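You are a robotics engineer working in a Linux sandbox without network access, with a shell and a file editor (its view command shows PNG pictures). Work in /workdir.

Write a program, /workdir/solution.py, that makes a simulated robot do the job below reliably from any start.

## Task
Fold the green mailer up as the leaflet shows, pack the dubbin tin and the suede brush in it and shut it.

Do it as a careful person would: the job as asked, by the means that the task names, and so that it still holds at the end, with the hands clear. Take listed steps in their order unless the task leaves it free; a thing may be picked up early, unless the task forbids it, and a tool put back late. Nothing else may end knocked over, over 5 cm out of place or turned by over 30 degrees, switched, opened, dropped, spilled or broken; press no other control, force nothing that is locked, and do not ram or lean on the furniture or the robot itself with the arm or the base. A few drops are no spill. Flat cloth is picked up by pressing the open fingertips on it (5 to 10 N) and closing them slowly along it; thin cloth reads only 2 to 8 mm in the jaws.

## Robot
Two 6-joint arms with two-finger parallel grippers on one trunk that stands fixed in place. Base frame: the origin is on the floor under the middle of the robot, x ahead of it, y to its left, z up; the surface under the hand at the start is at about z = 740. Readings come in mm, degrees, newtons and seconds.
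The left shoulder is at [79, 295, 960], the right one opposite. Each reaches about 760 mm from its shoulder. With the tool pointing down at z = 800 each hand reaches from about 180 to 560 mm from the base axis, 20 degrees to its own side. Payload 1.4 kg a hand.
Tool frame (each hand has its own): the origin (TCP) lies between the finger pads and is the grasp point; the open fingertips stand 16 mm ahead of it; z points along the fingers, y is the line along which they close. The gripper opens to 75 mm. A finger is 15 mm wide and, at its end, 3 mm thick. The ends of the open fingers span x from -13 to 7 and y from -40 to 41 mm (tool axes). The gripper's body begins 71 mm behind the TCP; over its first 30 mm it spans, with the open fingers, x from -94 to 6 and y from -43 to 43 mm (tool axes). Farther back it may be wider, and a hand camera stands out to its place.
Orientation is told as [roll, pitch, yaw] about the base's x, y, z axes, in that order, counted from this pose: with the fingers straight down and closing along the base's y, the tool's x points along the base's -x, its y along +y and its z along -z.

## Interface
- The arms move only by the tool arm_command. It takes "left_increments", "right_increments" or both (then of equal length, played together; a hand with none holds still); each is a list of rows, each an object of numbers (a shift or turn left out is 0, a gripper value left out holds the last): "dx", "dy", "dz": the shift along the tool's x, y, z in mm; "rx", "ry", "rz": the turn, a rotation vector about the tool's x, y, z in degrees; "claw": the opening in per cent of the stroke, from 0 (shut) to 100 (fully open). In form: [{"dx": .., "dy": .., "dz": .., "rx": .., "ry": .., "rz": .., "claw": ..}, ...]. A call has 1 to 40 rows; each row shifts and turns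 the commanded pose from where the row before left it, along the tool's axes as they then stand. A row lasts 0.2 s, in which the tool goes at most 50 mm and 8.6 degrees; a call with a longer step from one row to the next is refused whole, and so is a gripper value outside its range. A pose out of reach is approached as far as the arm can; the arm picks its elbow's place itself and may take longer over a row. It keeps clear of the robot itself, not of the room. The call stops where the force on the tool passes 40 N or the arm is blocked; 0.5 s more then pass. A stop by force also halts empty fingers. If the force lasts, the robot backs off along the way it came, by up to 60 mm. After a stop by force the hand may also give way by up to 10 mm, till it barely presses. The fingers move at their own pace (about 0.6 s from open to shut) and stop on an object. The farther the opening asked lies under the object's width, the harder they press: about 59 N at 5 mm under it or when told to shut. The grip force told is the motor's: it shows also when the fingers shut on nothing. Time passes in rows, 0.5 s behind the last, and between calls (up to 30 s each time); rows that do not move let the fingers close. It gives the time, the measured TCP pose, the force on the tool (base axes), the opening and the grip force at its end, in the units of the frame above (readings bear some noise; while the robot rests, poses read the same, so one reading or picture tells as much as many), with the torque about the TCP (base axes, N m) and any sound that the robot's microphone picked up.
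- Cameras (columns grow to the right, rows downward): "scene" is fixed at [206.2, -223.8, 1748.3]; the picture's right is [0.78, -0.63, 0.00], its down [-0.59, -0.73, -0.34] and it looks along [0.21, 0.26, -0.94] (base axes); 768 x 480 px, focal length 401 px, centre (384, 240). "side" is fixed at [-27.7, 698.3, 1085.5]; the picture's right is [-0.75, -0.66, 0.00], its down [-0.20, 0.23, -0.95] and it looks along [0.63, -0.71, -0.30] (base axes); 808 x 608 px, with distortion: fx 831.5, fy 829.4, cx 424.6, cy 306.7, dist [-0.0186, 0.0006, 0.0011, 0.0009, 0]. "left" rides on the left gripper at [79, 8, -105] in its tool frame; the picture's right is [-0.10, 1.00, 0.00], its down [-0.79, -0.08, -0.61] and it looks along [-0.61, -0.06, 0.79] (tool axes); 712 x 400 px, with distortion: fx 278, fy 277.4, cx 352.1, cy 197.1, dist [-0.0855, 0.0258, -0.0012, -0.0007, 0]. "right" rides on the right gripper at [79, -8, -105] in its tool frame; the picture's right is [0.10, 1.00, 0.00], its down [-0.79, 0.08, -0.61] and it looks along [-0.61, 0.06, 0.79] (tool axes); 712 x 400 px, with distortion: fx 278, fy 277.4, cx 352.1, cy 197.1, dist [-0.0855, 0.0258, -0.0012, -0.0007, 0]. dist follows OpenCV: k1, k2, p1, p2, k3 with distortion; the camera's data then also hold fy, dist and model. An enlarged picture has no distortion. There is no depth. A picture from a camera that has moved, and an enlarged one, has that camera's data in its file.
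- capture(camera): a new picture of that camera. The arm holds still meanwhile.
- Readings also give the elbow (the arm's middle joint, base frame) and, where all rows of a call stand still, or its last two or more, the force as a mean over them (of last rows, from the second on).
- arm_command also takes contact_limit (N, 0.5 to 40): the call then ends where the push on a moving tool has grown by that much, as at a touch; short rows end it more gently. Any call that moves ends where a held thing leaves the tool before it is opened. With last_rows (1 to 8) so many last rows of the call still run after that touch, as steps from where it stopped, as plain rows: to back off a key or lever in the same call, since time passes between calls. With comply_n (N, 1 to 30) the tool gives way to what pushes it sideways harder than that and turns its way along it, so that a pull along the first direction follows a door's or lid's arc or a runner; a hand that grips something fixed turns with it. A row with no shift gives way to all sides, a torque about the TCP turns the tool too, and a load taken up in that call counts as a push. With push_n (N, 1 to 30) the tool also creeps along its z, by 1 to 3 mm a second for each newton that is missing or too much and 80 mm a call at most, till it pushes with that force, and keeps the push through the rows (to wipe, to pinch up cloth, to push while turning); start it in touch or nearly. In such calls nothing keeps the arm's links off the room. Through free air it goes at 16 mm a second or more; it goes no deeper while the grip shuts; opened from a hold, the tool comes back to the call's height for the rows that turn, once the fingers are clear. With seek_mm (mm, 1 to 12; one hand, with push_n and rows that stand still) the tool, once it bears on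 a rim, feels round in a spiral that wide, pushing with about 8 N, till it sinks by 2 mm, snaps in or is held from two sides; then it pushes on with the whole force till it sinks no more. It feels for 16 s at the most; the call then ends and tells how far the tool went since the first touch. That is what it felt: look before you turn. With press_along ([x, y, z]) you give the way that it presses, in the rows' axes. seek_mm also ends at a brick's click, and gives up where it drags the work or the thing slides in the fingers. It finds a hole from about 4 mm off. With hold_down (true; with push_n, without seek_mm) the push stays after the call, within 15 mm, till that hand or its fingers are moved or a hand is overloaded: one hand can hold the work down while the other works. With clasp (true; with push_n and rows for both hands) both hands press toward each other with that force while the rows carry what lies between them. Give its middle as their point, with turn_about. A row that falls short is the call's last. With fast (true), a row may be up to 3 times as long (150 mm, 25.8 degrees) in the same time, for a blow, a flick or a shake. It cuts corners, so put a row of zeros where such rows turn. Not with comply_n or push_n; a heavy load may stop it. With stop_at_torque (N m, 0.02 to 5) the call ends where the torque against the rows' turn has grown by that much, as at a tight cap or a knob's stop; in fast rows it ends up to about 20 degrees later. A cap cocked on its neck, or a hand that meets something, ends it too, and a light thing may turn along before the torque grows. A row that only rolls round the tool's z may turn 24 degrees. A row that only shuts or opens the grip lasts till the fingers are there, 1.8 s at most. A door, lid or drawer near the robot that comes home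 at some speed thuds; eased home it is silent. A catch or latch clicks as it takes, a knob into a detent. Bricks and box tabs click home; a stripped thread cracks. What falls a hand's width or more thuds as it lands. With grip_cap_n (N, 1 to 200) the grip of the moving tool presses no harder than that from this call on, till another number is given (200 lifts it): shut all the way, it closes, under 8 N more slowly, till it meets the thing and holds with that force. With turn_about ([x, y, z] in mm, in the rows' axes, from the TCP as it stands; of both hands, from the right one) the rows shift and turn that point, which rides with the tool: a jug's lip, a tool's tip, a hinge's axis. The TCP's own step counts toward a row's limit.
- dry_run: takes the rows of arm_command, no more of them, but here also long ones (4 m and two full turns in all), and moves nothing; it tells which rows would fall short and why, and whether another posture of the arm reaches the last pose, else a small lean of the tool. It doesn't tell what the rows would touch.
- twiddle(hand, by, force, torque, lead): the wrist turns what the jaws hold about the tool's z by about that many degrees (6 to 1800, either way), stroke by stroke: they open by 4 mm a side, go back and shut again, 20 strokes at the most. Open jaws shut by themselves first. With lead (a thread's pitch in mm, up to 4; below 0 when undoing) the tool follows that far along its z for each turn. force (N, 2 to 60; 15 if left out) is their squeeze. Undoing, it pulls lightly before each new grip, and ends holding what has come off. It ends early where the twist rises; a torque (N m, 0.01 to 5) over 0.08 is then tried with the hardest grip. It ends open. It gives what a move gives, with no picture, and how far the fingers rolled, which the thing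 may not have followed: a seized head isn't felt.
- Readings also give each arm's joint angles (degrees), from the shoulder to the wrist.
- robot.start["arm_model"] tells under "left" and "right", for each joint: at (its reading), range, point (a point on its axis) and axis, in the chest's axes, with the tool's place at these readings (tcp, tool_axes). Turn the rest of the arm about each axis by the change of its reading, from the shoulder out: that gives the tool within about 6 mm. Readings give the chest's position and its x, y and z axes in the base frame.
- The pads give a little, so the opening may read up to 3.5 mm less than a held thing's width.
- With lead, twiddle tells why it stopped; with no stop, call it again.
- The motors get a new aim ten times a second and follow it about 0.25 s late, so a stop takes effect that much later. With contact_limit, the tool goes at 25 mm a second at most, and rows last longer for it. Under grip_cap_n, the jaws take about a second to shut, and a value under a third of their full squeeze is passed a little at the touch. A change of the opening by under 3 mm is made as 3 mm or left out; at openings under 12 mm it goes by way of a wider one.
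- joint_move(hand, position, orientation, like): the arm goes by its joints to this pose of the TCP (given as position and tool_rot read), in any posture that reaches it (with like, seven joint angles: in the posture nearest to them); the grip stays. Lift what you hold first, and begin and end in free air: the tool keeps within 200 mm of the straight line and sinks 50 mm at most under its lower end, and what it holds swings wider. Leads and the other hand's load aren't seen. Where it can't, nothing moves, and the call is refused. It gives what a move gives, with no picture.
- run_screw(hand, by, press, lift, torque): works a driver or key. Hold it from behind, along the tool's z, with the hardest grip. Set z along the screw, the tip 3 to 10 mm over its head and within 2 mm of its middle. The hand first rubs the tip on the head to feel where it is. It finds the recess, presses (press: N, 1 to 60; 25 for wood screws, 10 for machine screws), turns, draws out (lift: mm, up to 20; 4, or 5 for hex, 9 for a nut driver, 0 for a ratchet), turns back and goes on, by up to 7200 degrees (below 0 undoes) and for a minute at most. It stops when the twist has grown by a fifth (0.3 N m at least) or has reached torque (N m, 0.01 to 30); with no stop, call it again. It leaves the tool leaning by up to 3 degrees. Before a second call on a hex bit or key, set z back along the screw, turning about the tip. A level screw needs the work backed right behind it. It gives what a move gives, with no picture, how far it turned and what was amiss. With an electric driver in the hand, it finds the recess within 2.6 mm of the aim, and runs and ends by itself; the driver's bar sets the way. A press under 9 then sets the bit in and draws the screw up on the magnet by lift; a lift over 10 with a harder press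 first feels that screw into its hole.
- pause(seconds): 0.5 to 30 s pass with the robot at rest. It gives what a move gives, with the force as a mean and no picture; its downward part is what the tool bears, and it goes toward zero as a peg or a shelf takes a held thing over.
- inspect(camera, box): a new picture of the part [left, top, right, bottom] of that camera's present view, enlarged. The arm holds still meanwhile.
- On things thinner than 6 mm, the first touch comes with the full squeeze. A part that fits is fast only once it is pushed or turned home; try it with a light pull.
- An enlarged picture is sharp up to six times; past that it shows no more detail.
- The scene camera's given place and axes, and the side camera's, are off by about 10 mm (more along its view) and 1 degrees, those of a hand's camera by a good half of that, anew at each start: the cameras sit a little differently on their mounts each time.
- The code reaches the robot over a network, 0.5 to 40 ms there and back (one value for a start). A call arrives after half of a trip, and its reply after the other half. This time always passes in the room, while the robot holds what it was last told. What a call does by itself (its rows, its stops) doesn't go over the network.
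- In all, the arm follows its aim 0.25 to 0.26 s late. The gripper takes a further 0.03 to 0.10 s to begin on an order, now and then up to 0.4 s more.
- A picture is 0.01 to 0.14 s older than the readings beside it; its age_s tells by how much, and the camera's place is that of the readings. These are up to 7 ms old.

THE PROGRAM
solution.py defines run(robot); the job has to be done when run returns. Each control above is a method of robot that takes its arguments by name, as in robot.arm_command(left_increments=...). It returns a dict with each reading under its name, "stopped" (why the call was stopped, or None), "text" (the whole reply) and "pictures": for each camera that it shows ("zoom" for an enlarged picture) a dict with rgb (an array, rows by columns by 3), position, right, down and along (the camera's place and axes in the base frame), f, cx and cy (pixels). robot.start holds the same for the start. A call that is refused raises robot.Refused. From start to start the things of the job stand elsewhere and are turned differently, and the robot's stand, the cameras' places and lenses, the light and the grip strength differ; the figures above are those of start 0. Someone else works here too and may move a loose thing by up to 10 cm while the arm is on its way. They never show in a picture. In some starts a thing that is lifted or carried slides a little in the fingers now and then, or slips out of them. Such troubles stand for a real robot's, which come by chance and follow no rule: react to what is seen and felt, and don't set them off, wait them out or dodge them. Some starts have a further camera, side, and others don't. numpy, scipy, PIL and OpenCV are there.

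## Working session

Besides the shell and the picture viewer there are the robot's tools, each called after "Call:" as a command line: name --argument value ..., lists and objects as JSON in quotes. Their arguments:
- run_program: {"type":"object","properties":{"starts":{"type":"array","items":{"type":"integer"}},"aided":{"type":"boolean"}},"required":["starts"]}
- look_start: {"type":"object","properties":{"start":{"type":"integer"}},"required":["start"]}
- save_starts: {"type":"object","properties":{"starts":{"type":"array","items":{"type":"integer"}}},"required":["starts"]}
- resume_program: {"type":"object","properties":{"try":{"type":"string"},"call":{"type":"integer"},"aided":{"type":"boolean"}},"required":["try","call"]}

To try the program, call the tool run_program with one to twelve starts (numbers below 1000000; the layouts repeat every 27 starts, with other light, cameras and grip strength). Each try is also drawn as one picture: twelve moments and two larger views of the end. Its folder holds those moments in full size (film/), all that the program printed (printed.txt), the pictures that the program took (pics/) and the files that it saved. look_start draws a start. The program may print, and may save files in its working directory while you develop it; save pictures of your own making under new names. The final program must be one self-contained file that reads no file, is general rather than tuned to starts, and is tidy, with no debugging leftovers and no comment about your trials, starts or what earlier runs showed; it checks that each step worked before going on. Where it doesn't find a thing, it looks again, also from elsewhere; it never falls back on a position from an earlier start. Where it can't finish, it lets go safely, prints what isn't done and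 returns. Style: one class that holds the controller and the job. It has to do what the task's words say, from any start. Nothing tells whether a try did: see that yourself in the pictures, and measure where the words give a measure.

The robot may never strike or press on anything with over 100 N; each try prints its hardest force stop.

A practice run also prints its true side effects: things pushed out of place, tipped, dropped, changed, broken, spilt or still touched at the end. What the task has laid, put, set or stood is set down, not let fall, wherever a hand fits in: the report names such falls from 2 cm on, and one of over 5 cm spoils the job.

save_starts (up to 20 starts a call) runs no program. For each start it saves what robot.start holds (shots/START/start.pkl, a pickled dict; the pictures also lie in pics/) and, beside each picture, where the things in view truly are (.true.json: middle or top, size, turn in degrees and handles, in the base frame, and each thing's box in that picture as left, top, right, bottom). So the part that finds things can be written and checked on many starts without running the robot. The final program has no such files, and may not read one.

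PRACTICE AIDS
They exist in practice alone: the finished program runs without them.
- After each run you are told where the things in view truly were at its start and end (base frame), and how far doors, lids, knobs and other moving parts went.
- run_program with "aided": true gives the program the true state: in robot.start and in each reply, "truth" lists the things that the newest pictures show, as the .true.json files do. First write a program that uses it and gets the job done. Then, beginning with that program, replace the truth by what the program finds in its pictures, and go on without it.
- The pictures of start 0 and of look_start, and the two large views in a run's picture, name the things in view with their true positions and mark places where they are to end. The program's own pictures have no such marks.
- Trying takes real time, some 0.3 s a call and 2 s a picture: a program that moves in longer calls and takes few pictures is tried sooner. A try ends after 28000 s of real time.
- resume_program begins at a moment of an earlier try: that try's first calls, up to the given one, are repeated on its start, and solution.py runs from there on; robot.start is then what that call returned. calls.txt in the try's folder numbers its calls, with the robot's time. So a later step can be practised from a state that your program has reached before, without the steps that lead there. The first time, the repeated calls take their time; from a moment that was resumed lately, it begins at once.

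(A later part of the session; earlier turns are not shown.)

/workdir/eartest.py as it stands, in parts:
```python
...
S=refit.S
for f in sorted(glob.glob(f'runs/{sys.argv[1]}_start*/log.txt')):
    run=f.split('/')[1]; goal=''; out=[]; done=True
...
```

View /workdir/runs/115_start167/film.png

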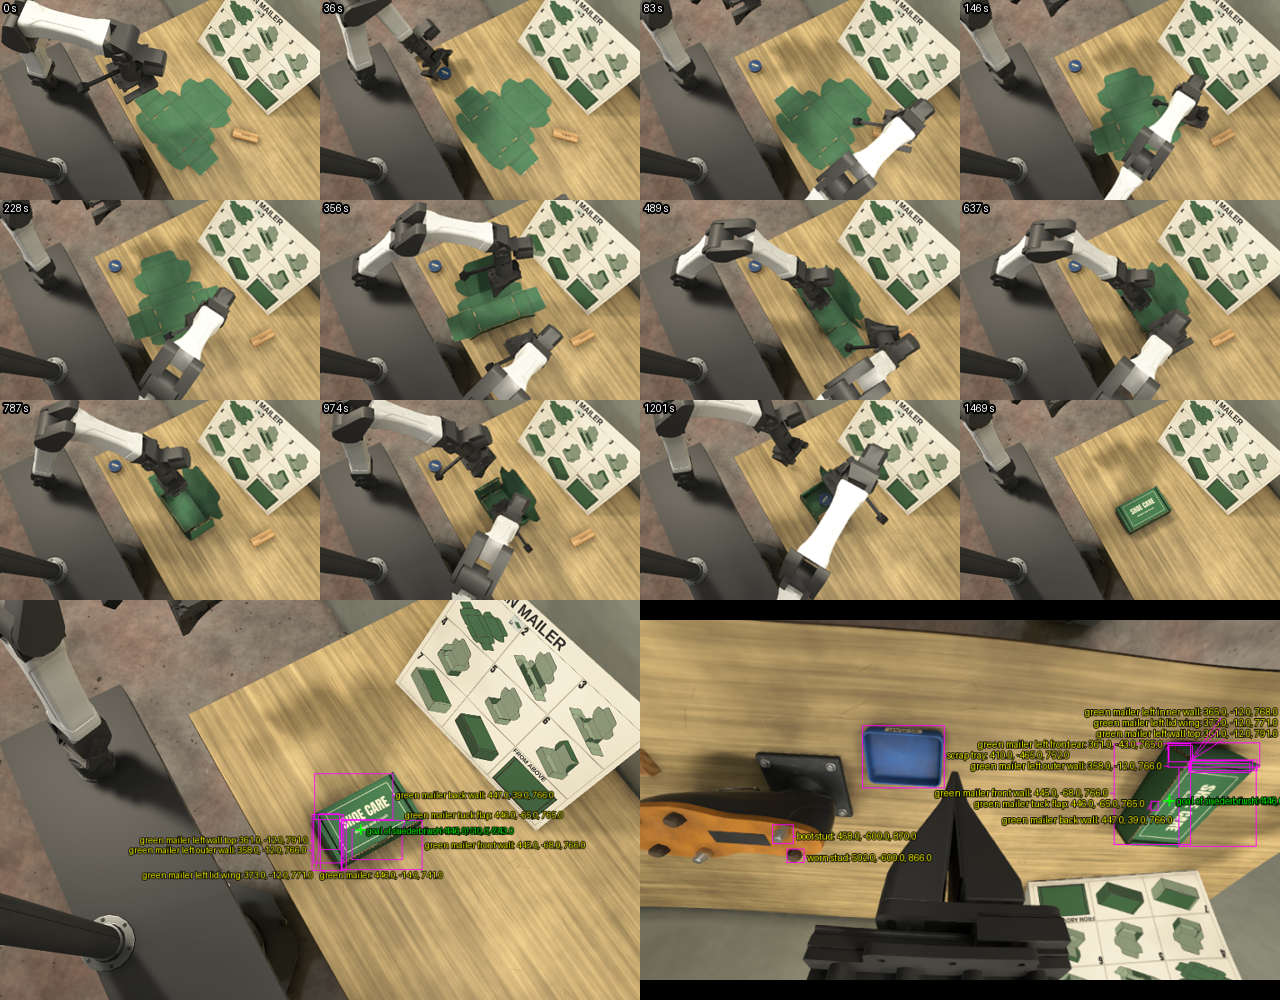

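```bash
cd /workdir && ls runs/115_start160/pics | tail -6; cat > ends.py <<'E'
import cv2,glob,sys,numpy as np
tiles=[]
for d in sorted(glob.glob(f'runs/{sys.argv[1]}_start*')):
    z=sorted(glob.glob(d+'/pics/*zoom*.png'),key=lambda f:int(f.split('/')[-1].split('_')[0]))[-1]
    im=cv2.imread(z); h,w=im.shape[:2]; s=int(min(h,w)*.36)
    im=cv2.resize(im[h//2-s:h//2+s,w//2-s:w//2+s],(320,320)); cv2.putText(im,d[-3:],(4,20),0,.7,(255,255,255),2); tiles.append(im)
while len(tiles)%4: tiles.append(tiles[0]*0)
cv2.imwrite('t.png',np.vstack([np.hstack(tiles[i:i+4]) for i in range(0,len(tiles),4)]))
E
python3 ends.py 115
```

```text
851_right.json
851_right.png
860_zoom.json
860_zoom.png
865_right.json
865_right.png
```

View /workdir/t.png

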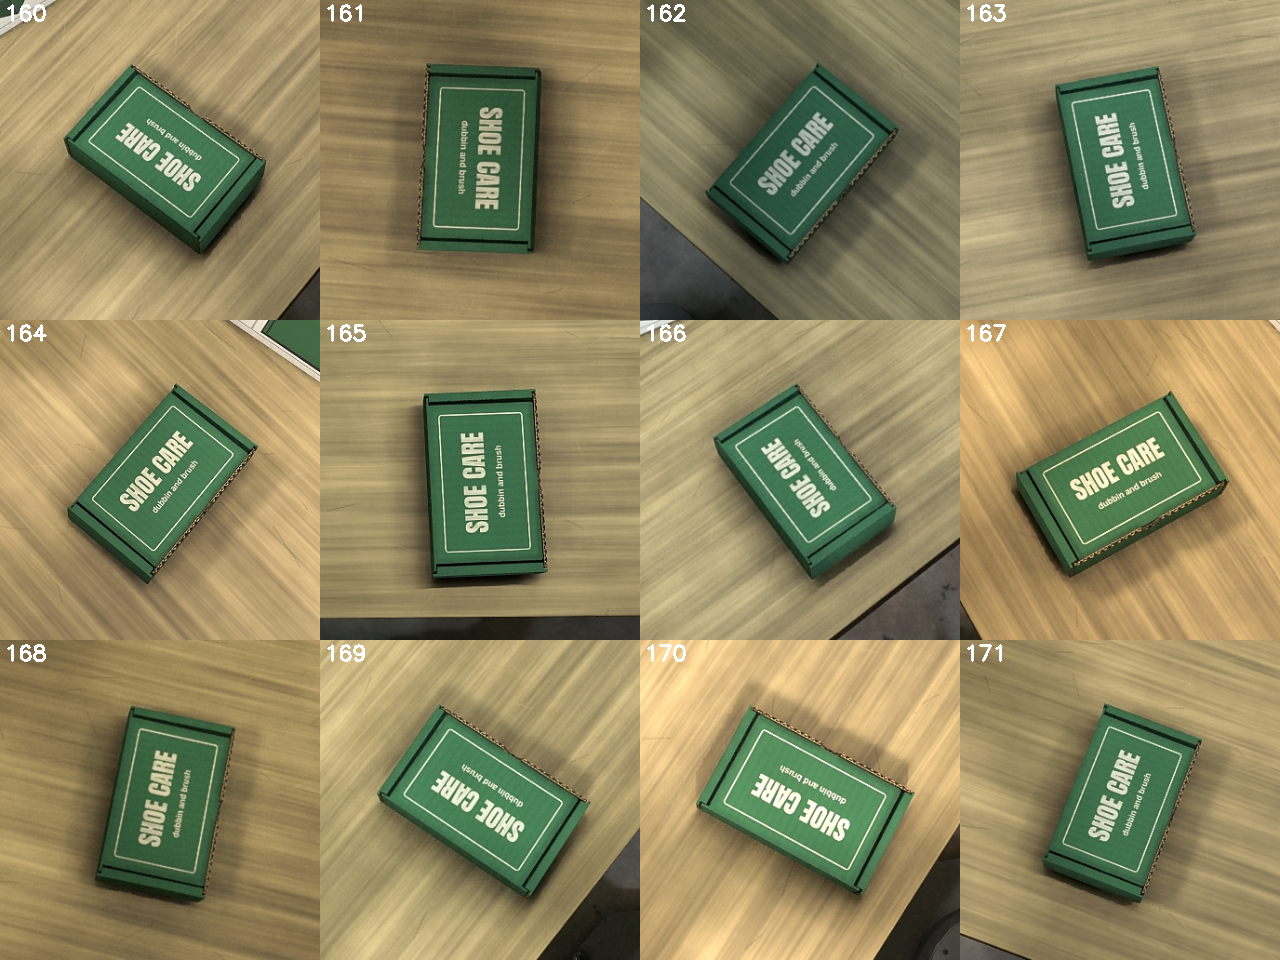

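Call:
run_program --starts '[172,173,174,175,176,177,178,179,180,181,182,186]' --aided false

```text
start 172: the program ran to its end; ended at 1436 s after 834 calls; force stops 0; side effects: none; picture: runs/116_start172/film.png
truly, at the start (base frame, mm): green mailer middle [419.0, 41.0, 741.0], turned -50.0 degrees; dubbin tin middle [478.0, 305.0, 750.0], turned -70.0 degrees; green mailer inside top [422.0, 44.0, 743.0], turned -50.0 degrees; suede brush middle [341.0, -263.0, 752.0], turned -125.0 degrees; green mailer left inner wall middle [310.0, 169.0, 741.0], turned to 0.0 degrees (shut 90.0, open 0.0); green mailer left wall top middle [328.0, 149.0, 741.0], turned to 0.0 degrees (shut 90.0, open 0.0); green mailer front wall middle [360.0, -9.0, 741.0], turned to 0.0 degrees (shut 90.0, open 0.0); green mailer left back ear middle [408.0, 173.0, 741.0], turned to 0.0 degrees (shut 90.0, open 0.0); green mailer left outer wall middle [346.0, 127.0, 741.0], turned to -0.0 degrees (shut 90.0, open 0.0); green mailer right front ear middle [431.0, -91.0, 741.0], turned to -0.0 degrees (shut 90.0, open 0.0); green mailer left lid wing middle [477.0, 214.0, 741.0], turned to 0.0 degrees (shut 90.0, open 0.0); green mailer left front ear middle [291.0, 74.0, 741.0], turned to -0.0 degrees (shut 90.0, open 0.0); green mailer right outer wall middle [492.0, -45.0, 741.0], turned to -0.0 degrees (shut 90.0, open 0.0); green mailer right wall top middle [510.0, -66.0, 741.0], turned to 0.0 degrees (shut 90.0, open 0.0); green mailer back wall middle [479.0, 92.0, 741.0], turned to -0.0 degrees (shut 90.0, open 0.0); green mailer right inner wall middle [528.0, -87.0, 741.0], turned to 0.0 degrees (shut 90.0, open 0.0)
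truly, at the end (base frame, mm): green mailer middle [438.0, -4.0, 741.0], turned 1.0 degrees; dubbin tin middle [408.0, 10.0, 753.0], turned 36.0 degrees; green mailer inside top [438.0, 0.0, 743.0], turned 1.0 degrees; suede brush middle [470.0, 0.0, 755.0], turned -89.0 degrees; scrap tray middle [410.0, -465.0, 752.0], turned -90.0 degrees; boot stud middle [458.0, -600.0, 870.0], turned -90.0 degrees; worn stud middle [502.0, -600.0, 866.0], turned -90.0 degrees; green mailer front wall middle [439.0, -58.0, 766.0], turned to 89.4 degrees (shut 90.0, open 0.0); green mailer left front ear middle [354.0, -36.0, 765.0], turned to 89.5 degrees (shut 90.0, open 0.0); green mailer tuck flap middle [439.0, -55.0, 765.0], turned to 88.0 degrees (shut 90.0, open 0.0); green mailer back wall middle [438.0, 49.0, 766.0], turned to 91.1 degrees (shut 90.0, open 0.0); green mailer left back ear middle [353.0, 25.0, 764.0], turned to 89.5 degrees (shut 90.0, open 0.0); green mailer left wall top middle [353.0, -5.0, 791.0], turned to 82.3 degrees (shut 90.0, open 0.0); green mailer left lid wing middle [365.0, -5.0, 771.0], turned to 102.5 degrees (shut 90.0, open 0.0); green mailer left outer wall middle [350.0, -5.0, 766.0], turned to 89.5 degrees (shut 90.0, open 0.0); green mailer left inner wall middle [357.0, -5.0, 767.0], turned to 96.8 degrees (shut 90.0, open 0.0)
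truly, parts that move: green mailer left inner wall turns from 90 (shut) to 0 (open) degrees: 0 at the start, 0 to 107.2 on the way, 96.8 at the end; green mailer left wall top turns from 90 (shut) to 0 (open) degrees: 0 at the start, 0 to 98.8 on the way, 82.3 at the end; green mailer front wall turns from 90 (shut) to 0 (open) degrees: 0 at the start, 0 to 146.2 on the way, 89.4 at the end; green mailer left back ear turns from 90 (shut) to 0 (open) degrees: 0 at the start, -43.2 to 145.4 on the way, 89.5 at the end; green mailer left outer wall turns from 90 (shut) to 0 (open) degrees: -0 at the start, -0 to 90.6 on the way, 89.5 at the end; green mailer right front ear turns from 90 (shut) to 0 (open) degrees: -0 at the start, -27.9 to 156.2 on the way, 89.5 at the end; green mailer left lid wing turns from 90 (shut) to 0 (open) degrees: 0 at the start, 0 to 172 on the way, 102.5 at the end; green mailer left front ear turns from 90 (shut) to 0 (open) degrees: -0 at the start, -27.9 to 155.5 on the way, 89.5 at the end
pack the tin: the left hand was stopped
The mailer is folded, packed and shut.

start 173: the program ran to its end; ended at 1407 s after 791 calls; force stops 0; side effects: none; picture: runs/116_start173/film.png
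truly, at the start (base frame, mm): green mailer middle [534.0, 54.0, 741.0], turned 115.0 degrees; dubbin tin middle [502.0, 359.0, 750.0], turned 91.0 degrees; green mailer inside top [530.0, 52.0, 743.0], turned 115.0 degrees; suede brush middle [398.0, -181.0, 752.0], turned -105.0 degrees; green mailer tuck flap middle [328.0, -42.0, 741.0], turned to -0.0 degrees (shut 90.0, open 0.0); green mailer lid middle [394.0, -11.0, 741.0], turned to -0.0 degrees (shut 90.0, open 0.0); green mailer left lid wing middle [432.0, -98.0, 741.0], turned to 0.0 degrees (shut 90.0, open 0.0); green mailer right lid wing middle [353.0, 74.0, 741.0], turned to 0.0 degrees (shut 90.0, open 0.0); green mailer back wall middle [463.0, 21.0, 741.0], turned to -0.0 degrees (shut 90.0, open 0.0); green mailer left back ear middle [510.0, -77.0, 741.0], turned to 0.0 degrees (shut 90.0, open 0.0); green mailer right back ear middle [419.0, 119.0, 741.0], turned to 0.0 degrees (shut 90.0, open 0.0); green mailer left outer wall middle [581.0, -49.0, 741.0], turned to -0.0 degrees (shut 90.0, open 0.0); green mailer left wall top middle [593.0, -74.0, 741.0], turned to 0.0 degrees (shut 90.0, open 0.0); green mailer left inner wall middle [605.0, -99.0, 741.0], turned to 0.0 degrees (shut 90.0, open 0.0); green mailer right outer wall middle [486.0, 156.0, 741.0], turned to -0.0 degrees (shut 90.0, open 0.0); green mailer right wall top middle [475.0, 181.0, 741.0], turned to 0.0 degrees (shut 90.0, open 0.0)
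truly, at the end (base frame, mm): green mailer middle [433.0, -11.0, 741.0], turned -2.0 degrees; dubbin tin middle [397.0, 0.0, 753.0], turned 161.0 degrees; green mailer inside top [433.0, -7.0, 743.0], turned -2.0 degrees; suede brush middle [464.0, -9.0, 755.0], turned -93.0 degrees; boot stud middle [508.0, -550.0, 870.0], turned -90.0 degrees; scrap tray middle [460.0, -415.0, 752.0], turned -90.0 degrees; worn stud middle [552.0, -550.0, 866.0], turned -90.0 degrees; green mailer front wall middle [431.0, -65.0, 766.0], turned to 89.4 degrees (shut 90.0, open 0.0); green mailer tuck flap middle [432.0, -62.0, 765.0], turned to 87.9 degrees (shut 90.0, open 0.0); green mailer left front ear middle [347.0, -39.0, 765.0], turned to 89.5 degrees (shut 90.0, open 0.0); green mailer back wall middle [435.0, 42.0, 766.0], turned to 91.1 degrees (shut 90.0, open 0.0); green mailer left back ear middle [349.0, 22.0, 764.0], turned to 89.5 degrees (shut 90.0, open 0.0); green mailer left wall top middle [348.0, -8.0, 791.0], turned to 79.8 degrees (shut 90.0, open 0.0); green mailer left lid wing middle [360.0, -9.0, 771.0], turned to 102.2 degrees (shut 90.0, open 0.0); green mailer left inner wall middle [352.0, -8.0, 768.0], turned to 99.3 degrees (shut 90.0, open 0.0); green mailer left outer wall middle [345.0, -8.0, 766.0], turned to 89.5 degrees (shut 90.0, open 0.0)
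truly, parts that move: green mailer tuck flap turns from 90 (shut) to 0 (open) degrees: -0 at the start, -17.3 to 113.2 on the way, 87.9 at the end; green mailer lid turns from 90 (shut) to 0 (open) degrees: -0 at the start, -31.8 to 91.5 on the way, 91.5 at the end; green mailer left lid wing turns from 90 (shut) to 0 (open) degrees: 0 at the start, -0.7 to 172 on the way, 102.2 at the end; green mailer right lid wing turns from 90 (shut) to 0 (open) degrees: 0 at the start, 0 to 172 on the way, 88.7 at the end; green mailer back wall turns from 90 (shut) to 0 (open) degrees: -0 at the start, -0.5 to 149.1 on the way, 91.1 at the end; green mailer left back ear turns from 90 (shut) to 0 (open) degrees: 0 at the start, -38.5 to 142.5 on the way, 89.5 at the end; green mailer right back ear turns from 90 (shut) to 0 (open) degrees: 0 at the start, -38.5 to 138.1 on the way, 89.5 at the end; green mailer left outer wall turns from 90 (shut) to 0 (open) degrees: -0 at the start, -0 to 90.6 on the way, 89.5 at the end
turn the blank by up to 90 degrees: the left hand fell short
The mailer is folded, packed and shut.

start 174: the program ran to its end; ended at 1400 s after 821 calls; force stops 0; side effects: none; picture: runs/116_start174/film.png
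truly, at the start (base frame, mm): green mailer middle [414.0, -31.0, 741.0], turned -26.0 degrees; dubbin tin middle [442.0, 298.0, 750.0], turned -42.0 degrees; green mailer inside top [416.0, -27.0, 743.0], turned -26.0 degrees; suede brush middle [374.0, -230.0, 752.0], turned 81.0 degrees; green mailer front wall middle [381.0, -101.0, 741.0], turned to 0.0 degrees (shut 90.0, open 0.0); green mailer right front ear middle [478.0, -147.0, 741.0], turned to -0.0 degrees (shut 90.0, open 0.0); green mailer left front ear middle [284.0, -53.0, 741.0], turned to -0.0 degrees (shut 90.0, open 0.0); green mailer right outer wall middle [516.0, -80.0, 741.0], turned to -0.0 degrees (shut 90.0, open 0.0); green mailer left outer wall middle [313.0, 18.0, 741.0], turned to -0.0 degrees (shut 90.0, open 0.0); green mailer right wall top middle [541.0, -93.0, 741.0], turned to 0.0 degrees (shut 90.0, open 0.0); green mailer left wall top middle [288.0, 30.0, 741.0], turned to 0.0 degrees (shut 90.0, open 0.0); green mailer right inner wall middle [566.0, -104.0, 741.0], turned to 0.0 degrees (shut 90.0, open 0.0); green mailer back wall middle [449.0, 39.0, 741.0], turned to -0.0 degrees (shut 90.0, open 0.0); green mailer left inner wall middle [263.0, 42.0, 741.0], turned to 0.0 degrees (shut 90.0, open 0.0); green mailer right back ear middle [545.0, -9.0, 741.0], turned to 0.0 degrees (shut 90.0, open 0.0); green mailer left back ear middle [351.0, 85.0, 741.0], turned to 0.0 degrees (shut 90.0, open 0.0)
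truly, at the end (base frame, mm): green mailer middle [436.0, -5.0, 741.0], turned 2.0 degrees; dubbin tin middle [402.0, 13.0, 753.0], turned 48.0 degrees; green mailer inside top [436.0, -1.0, 743.0], turned 2.0 degrees; suede brush middle [466.0, -1.0, 755.0], turned 92.0 degrees; boot stud middle [458.0, -550.0, 870.0], turned -90.0 degrees; scrap tray middle [410.0, -415.0, 752.0], turned -90.0 degrees; worn stud middle [502.0, -550.0, 866.0], turned -90.0 degrees; green mailer front wall middle [438.0, -59.0, 766.0], turned to 89.4 degrees (shut 90.0, open 0.0); green mailer left front ear middle [353.0, -39.0, 765.0], turned to 89.4 degrees (shut 90.0, open 0.0); green mailer tuck flap middle [439.0, -56.0, 765.0], turned to 87.9 degrees (shut 90.0, open 0.0); green mailer back wall middle [434.0, 48.0, 766.0], turned to 91.1 degrees (shut 90.0, open 0.0); green mailer left wall top middle [351.0, -8.0, 791.0], turned to 82.9 degrees (shut 90.0, open 0.0); green mailer left back ear middle [350.0, 22.0, 764.0], turned to 89.5 degrees (shut 90.0, open 0.0); green mailer left lid wing middle [363.0, -8.0, 771.0], turned to 102.3 degrees (shut 90.0, open 0.0); green mailer left outer wall middle [348.0, -8.0, 766.0], turned to 89.5 degrees (shut 90.0, open 0.0); green mailer left inner wall middle [355.0, -8.0, 767.0], turned to 96.2 degrees (shut 90.0, open 0.0)
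truly, parts that move: green mailer front wall turns from 90 (shut) to 0 (open) degrees: 0 at the start, 0 to 145 on the way, 89.4 at the end; green mailer right front ear turns from 90 (shut) to 0 (open) degrees: -0 at the start, -24.8 to 159.1 on the way, 89.5 at the end; green mailer left front ear turns from 90 (shut) to 0 (open) degrees: -0 at the start, -24.8 to 158.1 on the way, 89.4 at the end; green mailer right outer wall turns from 90 (shut) to 0 (open) degrees: -0 at the start, -0 to 90.6 on the way, 89.5 at the end; green mailer left outer wall turns from 90 (shut) to 0 (open) degrees: -0 at the start, -0 to 90.6 on the way, 89.5 at the end; green mailer right wall top turns from 90 (shut) to 0 (open) degrees: 0 at the start, 0 to 97.4 on the way, 80.3 at the end; green mailer left wall top turns from 90 (shut) to 0 (open) degrees: 0 at the start, 0 to 99.3 on the way, 82.9 at the end; green mailer right inner wall turns from 90 (shut) to 0 (open) degrees: 0 at the start, 0 to 110.6 on the way, 98.8 at the end
The mailer is folded, packed and shut.

start 175: the program ran to its end; ended at 1323 s after 759 calls; force stops 1, the hardest at 40 N; side effects: none; picture: runs/116_start175/film.png
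truly, at the start (base frame, mm): green mailer middle [435.0, 10.0, 741.0], turned -22.0 degrees; dubbin tin middle [471.0, 350.0, 750.0], turned 112.0 degrees; green mailer inside top [436.0, 14.0, 743.0], turned -22.0 degrees; suede brush middle [552.0, -140.0, 752.0], turned 55.0 degrees; boot stud middle [508.0, -500.0, 870.0], turned -90.0 degrees; green mailer left lid wing middle [406.0, 190.0, 741.0], turned to 0.0 degrees (shut 90.0, open 0.0); green mailer left back ear middle [364.0, 122.0, 741.0], turned to 0.0 degrees (shut 90.0, open 0.0); scrap tray middle [460.0, -365.0, 752.0], turned -90.0 degrees; green mailer left inner wall middle [279.0, 74.0, 741.0], turned to -0.0 degrees (shut 90.0, open 0.0); green mailer left wall top middle [304.0, 64.0, 741.0], turned to -0.0 degrees (shut 90.0, open 0.0); green mailer left outer wall middle [330.0, 53.0, 741.0], turned to -0.0 degrees (shut 90.0, open 0.0); green mailer lid middle [493.0, 153.0, 741.0], turned to -0.0 degrees (shut 90.0, open 0.0); green mailer tuck flap middle [521.0, 221.0, 741.0], turned to -0.0 degrees (shut 90.0, open 0.0); green mailer back wall middle [464.0, 83.0, 741.0], turned to -0.0 degrees (shut 90.0, open 0.0); green mailer left front ear middle [306.0, -20.0, 741.0], turned to -0.0 degrees (shut 90.0, open 0.0); green mailer right lid wing middle [581.0, 119.0, 741.0], turned to 0.0 degrees (shut 90.0, open 0.0)
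truly, at the end (base frame, mm): green mailer middle [455.0, -8.0, 741.0], turned 4.0 degrees; dubbin tin middle [421.0, 2.0, 753.0], turned -158.0 degrees; green mailer inside top [455.0, -4.0, 743.0], turned 4.0 degrees; suede brush middle [486.0, -2.0, 755.0], turned 94.0 degrees; boot stud middle [508.0, -500.0, 870.0], turned -90.0 degrees; scrap tray middle [460.0, -365.0, 752.0], turned -90.0 degrees; worn stud middle [552.0, -500.0, 866.0], turned -90.0 degrees; green mailer left front ear middle [372.0, -44.0, 765.0], turned to 89.5 degrees (shut 90.0, open 0.0); green mailer front wall middle [459.0, -62.0, 766.0], turned to 89.4 degrees (shut 90.0, open 0.0); green mailer tuck flap middle [459.0, -59.0, 765.0], turned to 87.9 degrees (shut 90.0, open 0.0); green mailer left wall top middle [370.0, -13.0, 791.0], turned to 81.9 degrees (shut 90.0, open 0.0); green mailer back wall middle [452.0, 45.0, 766.0], turned to 91.1 degrees (shut 90.0, open 0.0); green mailer left back ear middle [368.0, 16.0, 764.0], turned to 89.5 degrees (shut 90.0, open 0.0); green mailer left outer wall middle [367.0, -14.0, 766.0], turned to 89.5 degrees (shut 90.0, open 0.0); green mailer left inner wall middle [374.0, -13.0, 767.0], turned to 97.2 degrees (shut 90.0, open 0.0); green mailer left lid wing middle [382.0, -13.0, 771.0], turned to 102.5 degrees (shut 90.0, open 0.0)
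truly, parts that move: green mailer left lid wing turns from 90 (shut) to 0 (open) degrees: 0 at the start, 0 to 172 on the way, 102.5 at the end; green mailer left back ear turns from 90 (shut) to 0 (open) degrees: 0 at the start, -36 to 147 on the way, 89.5 at the end; green mailer left inner wall turns from 90 (shut) to 0 (open) degrees: -0 at the start, -0 to 106.3 on the way, 97.2 at the end; green mailer left wall top turns from 90 (shut) to 0 (open) degrees: -0 at the start, -0 to 98.9 on the way, 81.9 at the end; green mailer left outer wall turns from 90 (shut) to 0 (open) degrees: -0 at the start, -0 to 90.6 on the way, 89.5 at the end; green mailer lid turns from 90 (shut) to 0 (open) degrees: -0 at the start, -30 to 91.5 on the way, 91.5 at the end; green mailer tuck flap turns from 90 (shut) to 0 (open) degrees: -0 at the start, -13.3 to 117.7 on the way, 87.9 at the end; green mailer back wall turns from 90 (shut) to 0 (open) degrees: -0 at the start, -0.5 to 148.5 on the way, 91.1 at the end
The mailer is folded, packed and shut.

start 176: the program ran to its end; ended at 1538 s after 887 calls; force stops 0; side effects: none; picture: runs/116_start176/film.png
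truly, at the start (base frame, mm): green mailer middle [458.0, -176.0, 741.0], turned 146.0 degrees; dubbin tin middle [502.0, 88.0, 750.0], turned -32.0 degrees; green mailer inside top [455.0, -180.0, 743.0], turned 146.0 degrees; suede brush middle [588.0, -410.0, 752.0], turned -96.0 degrees; boot stud middle [508.0, -700.0, 870.0], turned -90.0 degrees; scrap tray middle [460.0, -565.0, 752.0], turned -90.0 degrees; green mailer tuck flap middle [331.0, -365.0, 741.0], turned to -0.0 degrees (shut 90.0, open 0.0); worn stud middle [552.0, -700.0, 866.0], turned -90.0 degrees; green mailer left lid wing middle [449.0, -358.0, 741.0], turned to 0.0 degrees (shut 90.0, open 0.0); green mailer lid middle [371.0, -305.0, 741.0], turned to -0.0 degrees (shut 90.0, open 0.0); green mailer right lid wing middle [292.0, -253.0, 741.0], turned to 0.0 degrees (shut 90.0, open 0.0); green mailer back wall middle [414.0, -241.0, 741.0], turned to -0.0 degrees (shut 90.0, open 0.0); green mailer left back ear middle [505.0, -300.0, 741.0], turned to 0.0 degrees (shut 90.0, open 0.0)
truly, at the end (base frame, mm): green mailer middle [448.0, -5.0, 741.0], turned 1.0 degrees; dubbin tin middle [414.0, 9.0, 753.0], turned 88.0 degrees; green mailer inside top [448.0, -1.0, 743.0], turned 1.0 degrees; suede brush middle [479.0, -1.0, 755.0], turned 91.0 degrees; scrap tray middle [460.0, -565.0, 752.0], turned -90.0 degrees; boot stud middle [508.0, -700.0, 870.0], turned -90.0 degrees; worn stud middle [552.0, -700.0, 866.0], turned -90.0 degrees; green mailer left front ear middle [363.0, -37.0, 765.0], turned to 89.5 degrees (shut 90.0, open 0.0); green mailer front wall middle [449.0, -58.0, 766.0], turned to 89.4 degrees (shut 90.0, open 0.0); green mailer tuck flap middle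 [449.0, -55.0, 765.0], turned to 87.9 degrees (shut 90.0, open 0.0); green mailer back wall middle [447.0, 48.0, 766.0], turned to 91.1 degrees (shut 90.0, open 0.0); green mailer left back ear middle [362.0, 24.0, 764.0], turned to 89.5 degrees (shut 90.0, open 0.0); green mailer left wall top middle [363.0, -6.0, 791.0], turned to 80.7 degrees (shut 90.0, open 0.0); green mailer left outer wall middle [359.0, -6.0, 766.0], turned to 89.5 degrees (shut 90.0, open 0.0); green mailer left lid wing middle [374.0, -6.0, 771.0], turned to 102.1 degrees (shut 90.0, open 0.0); green mailer left inner wall middle [366.0, -6.0, 768.0], turned to 98.4 degrees (shut 90.0, open 0.0)
truly, parts that move: green mailer tuck flap turns from 90 (shut) to 0 (open) degrees: -0 at the start, -17.8 to 118.4 on the way, 87.9 at the end; green mailer left lid wing turns from 90 (shut) to 0 (open) degrees: 0 at the start, -1.7 to 172 on the way, 102.1 at the end; green mailer lid turns from 90 (shut) to 0 (open) degrees: -0 at the start, -30.8 to 91.5 on the way, 91.5 at the end; green mailer right lid wing turns from 90 (shut) to 0 (open) degrees: 0 at the start, 0 to 172 on the way, 88.7 at the end; green mailer back wall turns from 90 (shut) to 0 (open) degrees: -0 at the start, -0.6 to 146 on the way, 91.1 at the end; green mailer left back ear turns from 90 (shut) to 0 (open) degrees: 0 at the start, -27.7 to 150.4 on the way, 89.5 at the end; green mailer right back ear turns from 90 (shut) to 0 (open) degrees: 0 at the start, -27.7 to 141.5 on the way, 89.5 at the end; green mailer left outer wall turns from 90 (shut) to 0 (open) degrees: -0 at the start, -0 to 90.6 on the way, 89.5 at the end
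pack the brush: the right hand was stopped
The mailer is folded, packed and shut.

start 177: the program ran to its end; ended at 1502 s after 862 calls; force stops 0; side effects: none; picture: runs/116_start177/film.png
truly, at the start (base frame, mm): green mailer middle [433.0, -43.0, 741.0], turned -120.0 degrees; dubbin tin middle [546.0, 235.0, 750.0], turned -28.0 degrees; green mailer inside top [436.0, -45.0, 743.0], turned -120.0 degrees; suede brush middle [588.0, -262.0, 752.0], turned 76.0 degrees; boot stud middle [508.0, -600.0, 870.0], turned -90.0 degrees; scrap tray middle [460.0, -465.0, 752.0], turned -90.0 degrees; worn stud middle [552.0, -600.0, 866.0], turned -90.0 degrees; green mailer right inner wall middle [349.0, -189.0, 741.0], turned to 0.0 degrees (shut 90.0, open 0.0); green mailer right wall top middle [363.0, -165.0, 741.0], turned to 0.0 degrees (shut 90.0, open 0.0); green mailer right outer wall middle [377.0, -141.0, 741.0], turned to -0.0 degrees (shut 90.0, open 0.0); green mailer right back ear middle [446.0, -175.0, 741.0], turned to 0.0 degrees (shut 90.0, open 0.0); green mailer right front ear middle [313.0, -98.0, 741.0], turned to -0.0 degrees (shut 90.0, open 0.0)
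truly, at the end (base frame, mm): green mailer middle [436.0, 9.0, 741.0], turned 2.0 degrees; dubbin tin middle [403.0, -14.0, 753.0], turned 84.0 degrees; green mailer inside top [436.0, 13.0, 743.0], turned 2.0 degrees; suede brush middle [466.0, 14.0, 755.0], turned 93.0 degrees; scrap tray middle [460.0, -465.0, 752.0], turned -90.0 degrees; boot stud middle [508.0, -600.0, 870.0], turned -90.0 degrees; worn stud middle [552.0, -600.0, 866.0], turned -90.0 degrees; green mailer back wall middle [433.0, 62.0, 766.0], turned to 91.1 degrees (shut 90.0, open 0.0); green mailer left back ear middle [349.0, 35.0, 764.0], turned to 89.5 degrees (shut 90.0, open 0.0); green mailer front wall middle [438.0, -45.0, 766.0], turned to 89.4 degrees (shut 90.0, open 0.0); green mailer left front ear middle [352.0, -25.0, 765.0], turned to 89.5 degrees (shut 90.0, open 0.0); green mailer tuck flap middle [438.0, -42.0, 765.0], turned to 87.9 degrees (shut 90.0, open 0.0); green mailer left wall top middle [351.0, 5.0, 791.0], turned to 81.1 degrees (shut 90.0, open 0.0); green mailer left lid wing middle [362.0, 6.0, 771.0], turned to 102.0 degrees (shut 90.0, open 0.0); green mailer left inner wall middle [354.0, 6.0, 768.0], turned to 97.9 degrees (shut 90.0, open 0.0); green mailer left outer wall middle [347.0, 5.0, 766.0], turned to 89.5 degrees (shut 90.0, open 0.0)
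truly, parts that move: green mailer right inner wall turns from 90 (shut) to 0 (open) degrees: 0 at the start, 0 to 109.8 on the way, 99.4 at the end; green mailer right wall top turns from 90 (shut) to 0 (open) degrees: 0 at the start, 0 to 94.4 on the way, 79.7 at the end; green mailer right outer wall turns from 90 (shut) to 0 (open) degrees: -0 at the start, -0 to 90.7 on the way, 89.5 at the end; green mailer right back ear turns from 90 (shut) to 0 (open) degrees: 0 at the start, -27.7 to 143 on the way, 89.5 at the end; green mailer right front ear turns from 90 (shut) to 0 (open) degrees: -0 at the start, -35.6 to 157.9 on the way, 89.5 at the end; green mailer right lid wing turns from 90 (shut) to 0 (open) degrees: 0 at the start, 0 to 172 on the way, 88.7 at the end; green mailer back wall turns from 90 (shut) to 0 (open) degrees: -0 at the start, -0.6 to 146 on the way, 91.1 at the end; green mailer lid turns from 90 (shut) to 0 (open) degrees: -0 at the start, -29.6 to 91.5 on the way, 91.5 at the end
pack the tin: the tin is not where it was
The mailer is folded, packed and shut.

start 178: the program ran to its end; ended at 1528 s after 887 calls; force stops 0; side effects: none; picture: runs/116_start178/film.png
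truly, at the start (base frame, mm): green mailer middle [426.0, -37.0, 741.0], turned -123.0 degrees; dubbin tin middle [502.0, 208.0, 750.0], turned 141.0 degrees; green mailer inside top [430.0, -39.0, 743.0], turned -123.0 degrees; suede brush middle [398.0, -275.0, 752.0], turned -14.0 degrees; boot stud middle [458.0, -600.0, 870.0], turned -90.0 degrees; worn stud middle [502.0, -600.0, 866.0], turned -90.0 degrees; scrap tray middle [410.0, -465.0, 752.0], turned -90.0 degrees; green mailer right inner wall middle [335.0, -178.0, 741.0], turned to 0.0 degrees (shut 90.0, open 0.0)
truly, at the end (base frame, mm): green mailer middle [436.0, -14.0, 741.0], turned -1.0 degrees; dubbin tin middle [400.0, -3.0, 753.0], turned -118.0 degrees; green mailer inside top [436.0, -10.0, 743.0], turned -1.0 degrees; suede brush middle [466.0, -12.0, 755.0], turned 88.0 degrees; scrap tray middle [410.0, -465.0, 752.0], turned -90.0 degrees; boot stud middle [458.0, -600.0, 870.0], turned -90.0 degrees; worn stud middle [502.0, -600.0, 866.0], turned -90.0 degrees; green mailer front wall middle [435.0, -68.0, 766.0], turned to 89.4 degrees (shut 90.0, open 0.0); green mailer tuck flap middle [436.0, -65.0, 765.0], turned to 87.9 degrees (shut 90.0, open 0.0); green mailer left front ear middle [351.0, -43.0, 765.0], turned to 89.4 degrees (shut 90.0, open 0.0); green mailer back wall middle [437.0, 39.0, 766.0], turned to 91.1 degrees (shut 90.0, open 0.0); green mailer left wall top middle [351.0, -13.0, 791.0], turned to 82.7 degrees (shut 90.0, open 0.0); green mailer left back ear middle [352.0, 17.0, 764.0], turned to 89.5 degrees (shut 90.0, open 0.0); green mailer left lid wing middle [363.0, -13.0, 771.0], turned to 102.5 degrees (shut 90.0, open 0.0); green mailer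 left outer wall middle [348.0, -13.0, 766.0], turned to 89.5 degrees (shut 90.0, open 0.0); green mailer left inner wall middle [355.0, -13.0, 767.0], turned to 96.4 degrees (shut 90.0, open 0.0)
truly, parts that move: green mailer right inner wall turns from 90 (shut) to 0 (open) degrees: 0 at the start, 0 to 110 on the way, 98.6 at the end; green mailer right wall top turns from 90 (shut) to 0 (open) degrees: 0 at the start, 0 to 95.1 on the way, 80.5 at the end; green mailer right back ear turns from 90 (shut) to 0 (open) degrees: 0 at the start, -45.8 to 140.2 on the way, 89.5 at the end; green mailer right outer wall turns from 90 (shut) to 0 (open) degrees: -0 at the start, -0 to 90.6 on the way, 89.5 at the end; green mailer right lid wing turns from 90 (shut) to 0 (open) degrees: 0 at the start, 0 to 172 on the way, 88.7 at the end; green mailer right front ear turns from 90 (shut) to 0 (open) degrees: -0 at the start, -27 to 158.6 on the way, 89.5 at the end; green mailer back wall turns from 90 (shut) to 0 (open) degrees: -0 at the start, -0.3 to 150.9 on the way, 91.1 at the end; green mailer lid turns from 90 (shut) to 0 (open) degrees: -0 at the start, -35.9 to 91.5 on the way, 91.5 at the end
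set the brush aside: the brush is not where it was
The mailer is folded, packed and shut.

start 179: the program ran to its end; ended at 1467 s after 833 calls; force stops 0; side effects: none; picture: runs/116_start179/film.png
truly, at the start (base frame, mm): green mailer middle [461.0, 112.0, 741.0], turned -84.0 degrees; dubbin tin middle [423.0, 363.0, 750.0], turned 48.0 degrees; green mailer inside top [465.0, 113.0, 743.0], turned -84.0 degrees; suede brush middle [735.0, -163.0, 752.0], turned 153.0 degrees; green mailer left front ear middle [374.0, 212.0, 741.0], turned to -0.0 degrees (shut 90.0, open 0.0); green mailer left inner wall middle [444.0, 280.0, 741.0], turned to 0.0 degrees (shut 90.0, open 0.0); green mailer left wall top middle [447.0, 252.0, 741.0], turned to 0.0 degrees (shut 90.0, open 0.0); green mailer left outer wall middle [450.0, 225.0, 741.0], turned to -0.0 degrees (shut 90.0, open 0.0); scrap tray middle [510.0, -415.0, 752.0], turned -90.0 degrees; green mailer front wall middle [383.0, 104.0, 741.0], turned to 0.0 degrees (shut 90.0, open 0.0); green mailer left back ear middle [526.0, 227.0, 741.0], turned to 0.0 degrees (shut 90.0, open 0.0); worn stud middle [602.0, -550.0, 866.0], turned -90.0 degrees; green mailer back wall middle [539.0, 120.0, 741.0], turned to -0.0 degrees (shut 90.0, open 0.0); green mailer right front ear middle [395.0, -3.0, 741.0], turned to -0.0 degrees (shut 90.0, open 0.0); green mailer left lid wing middle [606.0, 222.0, 741.0], turned to 0.0 degrees (shut 90.0, open 0.0); green mailer right outer wall middle [472.0, 0.0, 741.0], turned to -0.0 degrees (shut 90.0, open 0.0)
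truly, at the end (base frame, mm): green mailer middle [443.0, 6.0, 741.0], turned 1.0 degrees; dubbin tin middle [407.0, 8.0, 753.0], turned 120.0 degrees; green mailer inside top [443.0, 10.0, 743.0], turned 1.0 degrees; suede brush middle [474.0, 10.0, 755.0], turned -89.0 degrees; scrap tray middle [510.0, -415.0, 752.0], turned -90.0 degrees; boot stud middle [558.0, -550.0, 870.0], turned -90.0 degrees; worn stud middle [602.0, -550.0, 866.0], turned -90.0 degrees; green mailer back wall middle [442.0, 59.0, 766.0], turned to 91.1 degrees (shut 90.0, open 0.0); green mailer left back ear middle [357.0, 34.0, 764.0], turned to 89.5 degrees (shut 90.0, open 0.0); green mailer front wall middle [444.0, -48.0, 766.0], turned to 89.4 degrees (shut 90.0, open 0.0); green mailer left front ear middle [358.0, -26.0, 765.0], turned to 89.4 degrees (shut 90.0, open 0.0); green mailer tuck flap middle [444.0, -45.0, 765.0], turned to 87.9 degrees (shut 90.0, open 0.0); green mailer left wall top middle [358.0, 4.0, 791.0], turned to 82.5 degrees (shut 90.0, open 0.0); green mailer left lid wing middle [370.0, 5.0, 771.0], turned to 102.2 degrees (shut 90.0, open 0.0); green mailer left outer wall middle [354.0, 4.0, 766.0], turned to 89.5 degrees (shut 90.0, open 0.0); green mailer left inner wall middle [361.0, 5.0, 767.0], turned to 96.6 degrees (shut 90.0, open 0.0)
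truly, parts that move: green mailer left front ear turns from 90 (shut) to 0 (open) degrees: -0 at the start, -24.4 to 157.5 on the way, 89.4 at the end; green mailer left inner wall turns from 90 (shut) to 0 (open) degrees: 0 at the start, 0 to 106.7 on the way, 96.6 at the end; green mailer left wall top turns from 90 (shut) to 0 (open) degrees: 0 at the start, 0 to 99.3 on the way, 82.5 at the end; green mailer left outer wall turns from 90 (shut) to 0 (open) degrees: -0 at the start, -0.1 to 90.6 on the way, 89.5 at the end; green mailer front wall turns from 90 (shut) to 0 (open) degrees: 0 at the start, 0 to 144.8 on the way, 89.4 at the end; green mailer left back ear turns from 90 (shut) to 0 (open) degrees: 0 at the start, -35.8 to 139.4 on the way, 89.5 at the end; green mailer back wall turns from 90 (shut) to 0 (open) degrees: -0 at the start, -0.3 to 148.5 on the way, 91.1 at the end; green mailer right front ear turns from 90 (shut) to 0 (open) degrees: -0 at the start, -24.4 to 153.7 on the way, 89.5 at the end
set the tin aside: the tin is not where it was
The mailer is folded, packed and shut.

start 180: the program ran to its end; ended at 1361 s after 789 calls; force stops 0; side effects: none; picture: runs/116_start180/film.png
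truly, at the start (base frame, mm): green mailer middle [408.0, 117.0, 741.0], turned 176.0 degrees; dubbin tin middle [359.0, 303.0, 750.0], turned 141.0 degrees; green mailer inside top [407.0, 113.0, 743.0], turned 176.0 degrees; suede brush middle [345.0, -264.0, 752.0], turned 162.0 degrees; green mailer right front ear middle [305.0, 201.0, 741.0], turned to -0.0 degrees (shut 90.0, open 0.0); green mailer front wall middle [413.0, 195.0, 741.0], turned to 0.0 degrees (shut 90.0, open 0.0); green mailer right outer wall middle [295.0, 125.0, 741.0], turned to -0.0 degrees (shut 90.0, open 0.0); green mailer right wall top middle [267.0, 126.0, 741.0], turned to 0.0 degrees (shut 90.0, open 0.0); green mailer right lid wing middle [303.0, -32.0, 741.0], turned to 0.0 degrees (shut 90.0, open 0.0); green mailer right inner wall middle [240.0, 128.0, 741.0], turned to 0.0 degrees (shut 90.0, open 0.0); green mailer right back ear middle [295.0, 48.0, 741.0], turned to 0.0 degrees (shut 90.0, open 0.0); green mailer lid middle [398.0, -37.0, 741.0], turned to -0.0 degrees (shut 90.0, open 0.0); green mailer tuck flap middle [393.0, -109.0, 741.0], turned to -0.0 degrees (shut 90.0, open 0.0); green mailer back wall middle [403.0, 39.0, 741.0], turned to -0.0 degrees (shut 90.0, open 0.0); green mailer left front ear middle [520.0, 187.0, 741.0], turned to -0.0 degrees (shut 90.0, open 0.0); green mailer left outer wall middle [520.0, 110.0, 741.0], turned to -0.0 degrees (shut 90.0, open 0.0)
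truly, at the end (base frame, mm): green mailer middle [434.0, 1.0, 741.0], turned 0.0 degrees; dubbin tin middle [401.0, 9.0, 753.0], turned 167.0 degrees; green mailer inside top [434.0, 5.0, 743.0], turned 0.0 degrees; suede brush middle [465.0, 4.0, 755.0], turned -91.0 degrees; scrap tray middle [360.0, -465.0, 752.0], turned -90.0 degrees; boot stud middle [408.0, -600.0, 870.0], turned -90.0 degrees; worn stud middle [452.0, -600.0, 866.0], turned -90.0 degrees; green mailer front wall middle [434.0, -53.0, 766.0], turned to 89.4 degrees (shut 90.0, open 0.0); green mailer back wall middle [435.0, 54.0, 766.0], turned to 91.1 degrees (shut 90.0, open 0.0); green mailer tuck flap middle [434.0, -50.0, 765.0], turned to 87.9 degrees (shut 90.0, open 0.0); green mailer left front ear middle [349.0, -29.0, 765.0], turned to 89.5 degrees (shut 90.0, open 0.0); green mailer left back ear middle [349.0, 32.0, 764.0], turned to 89.5 degrees (shut 90.0, open 0.0); green mailer left wall top middle [349.0, 2.0, 791.0], turned to 80.8 degrees (shut 90.0, open 0.0); green mailer left lid wing middle [361.0, 2.0, 771.0], turned to 102.2 degrees (shut 90.0, open 0.0)
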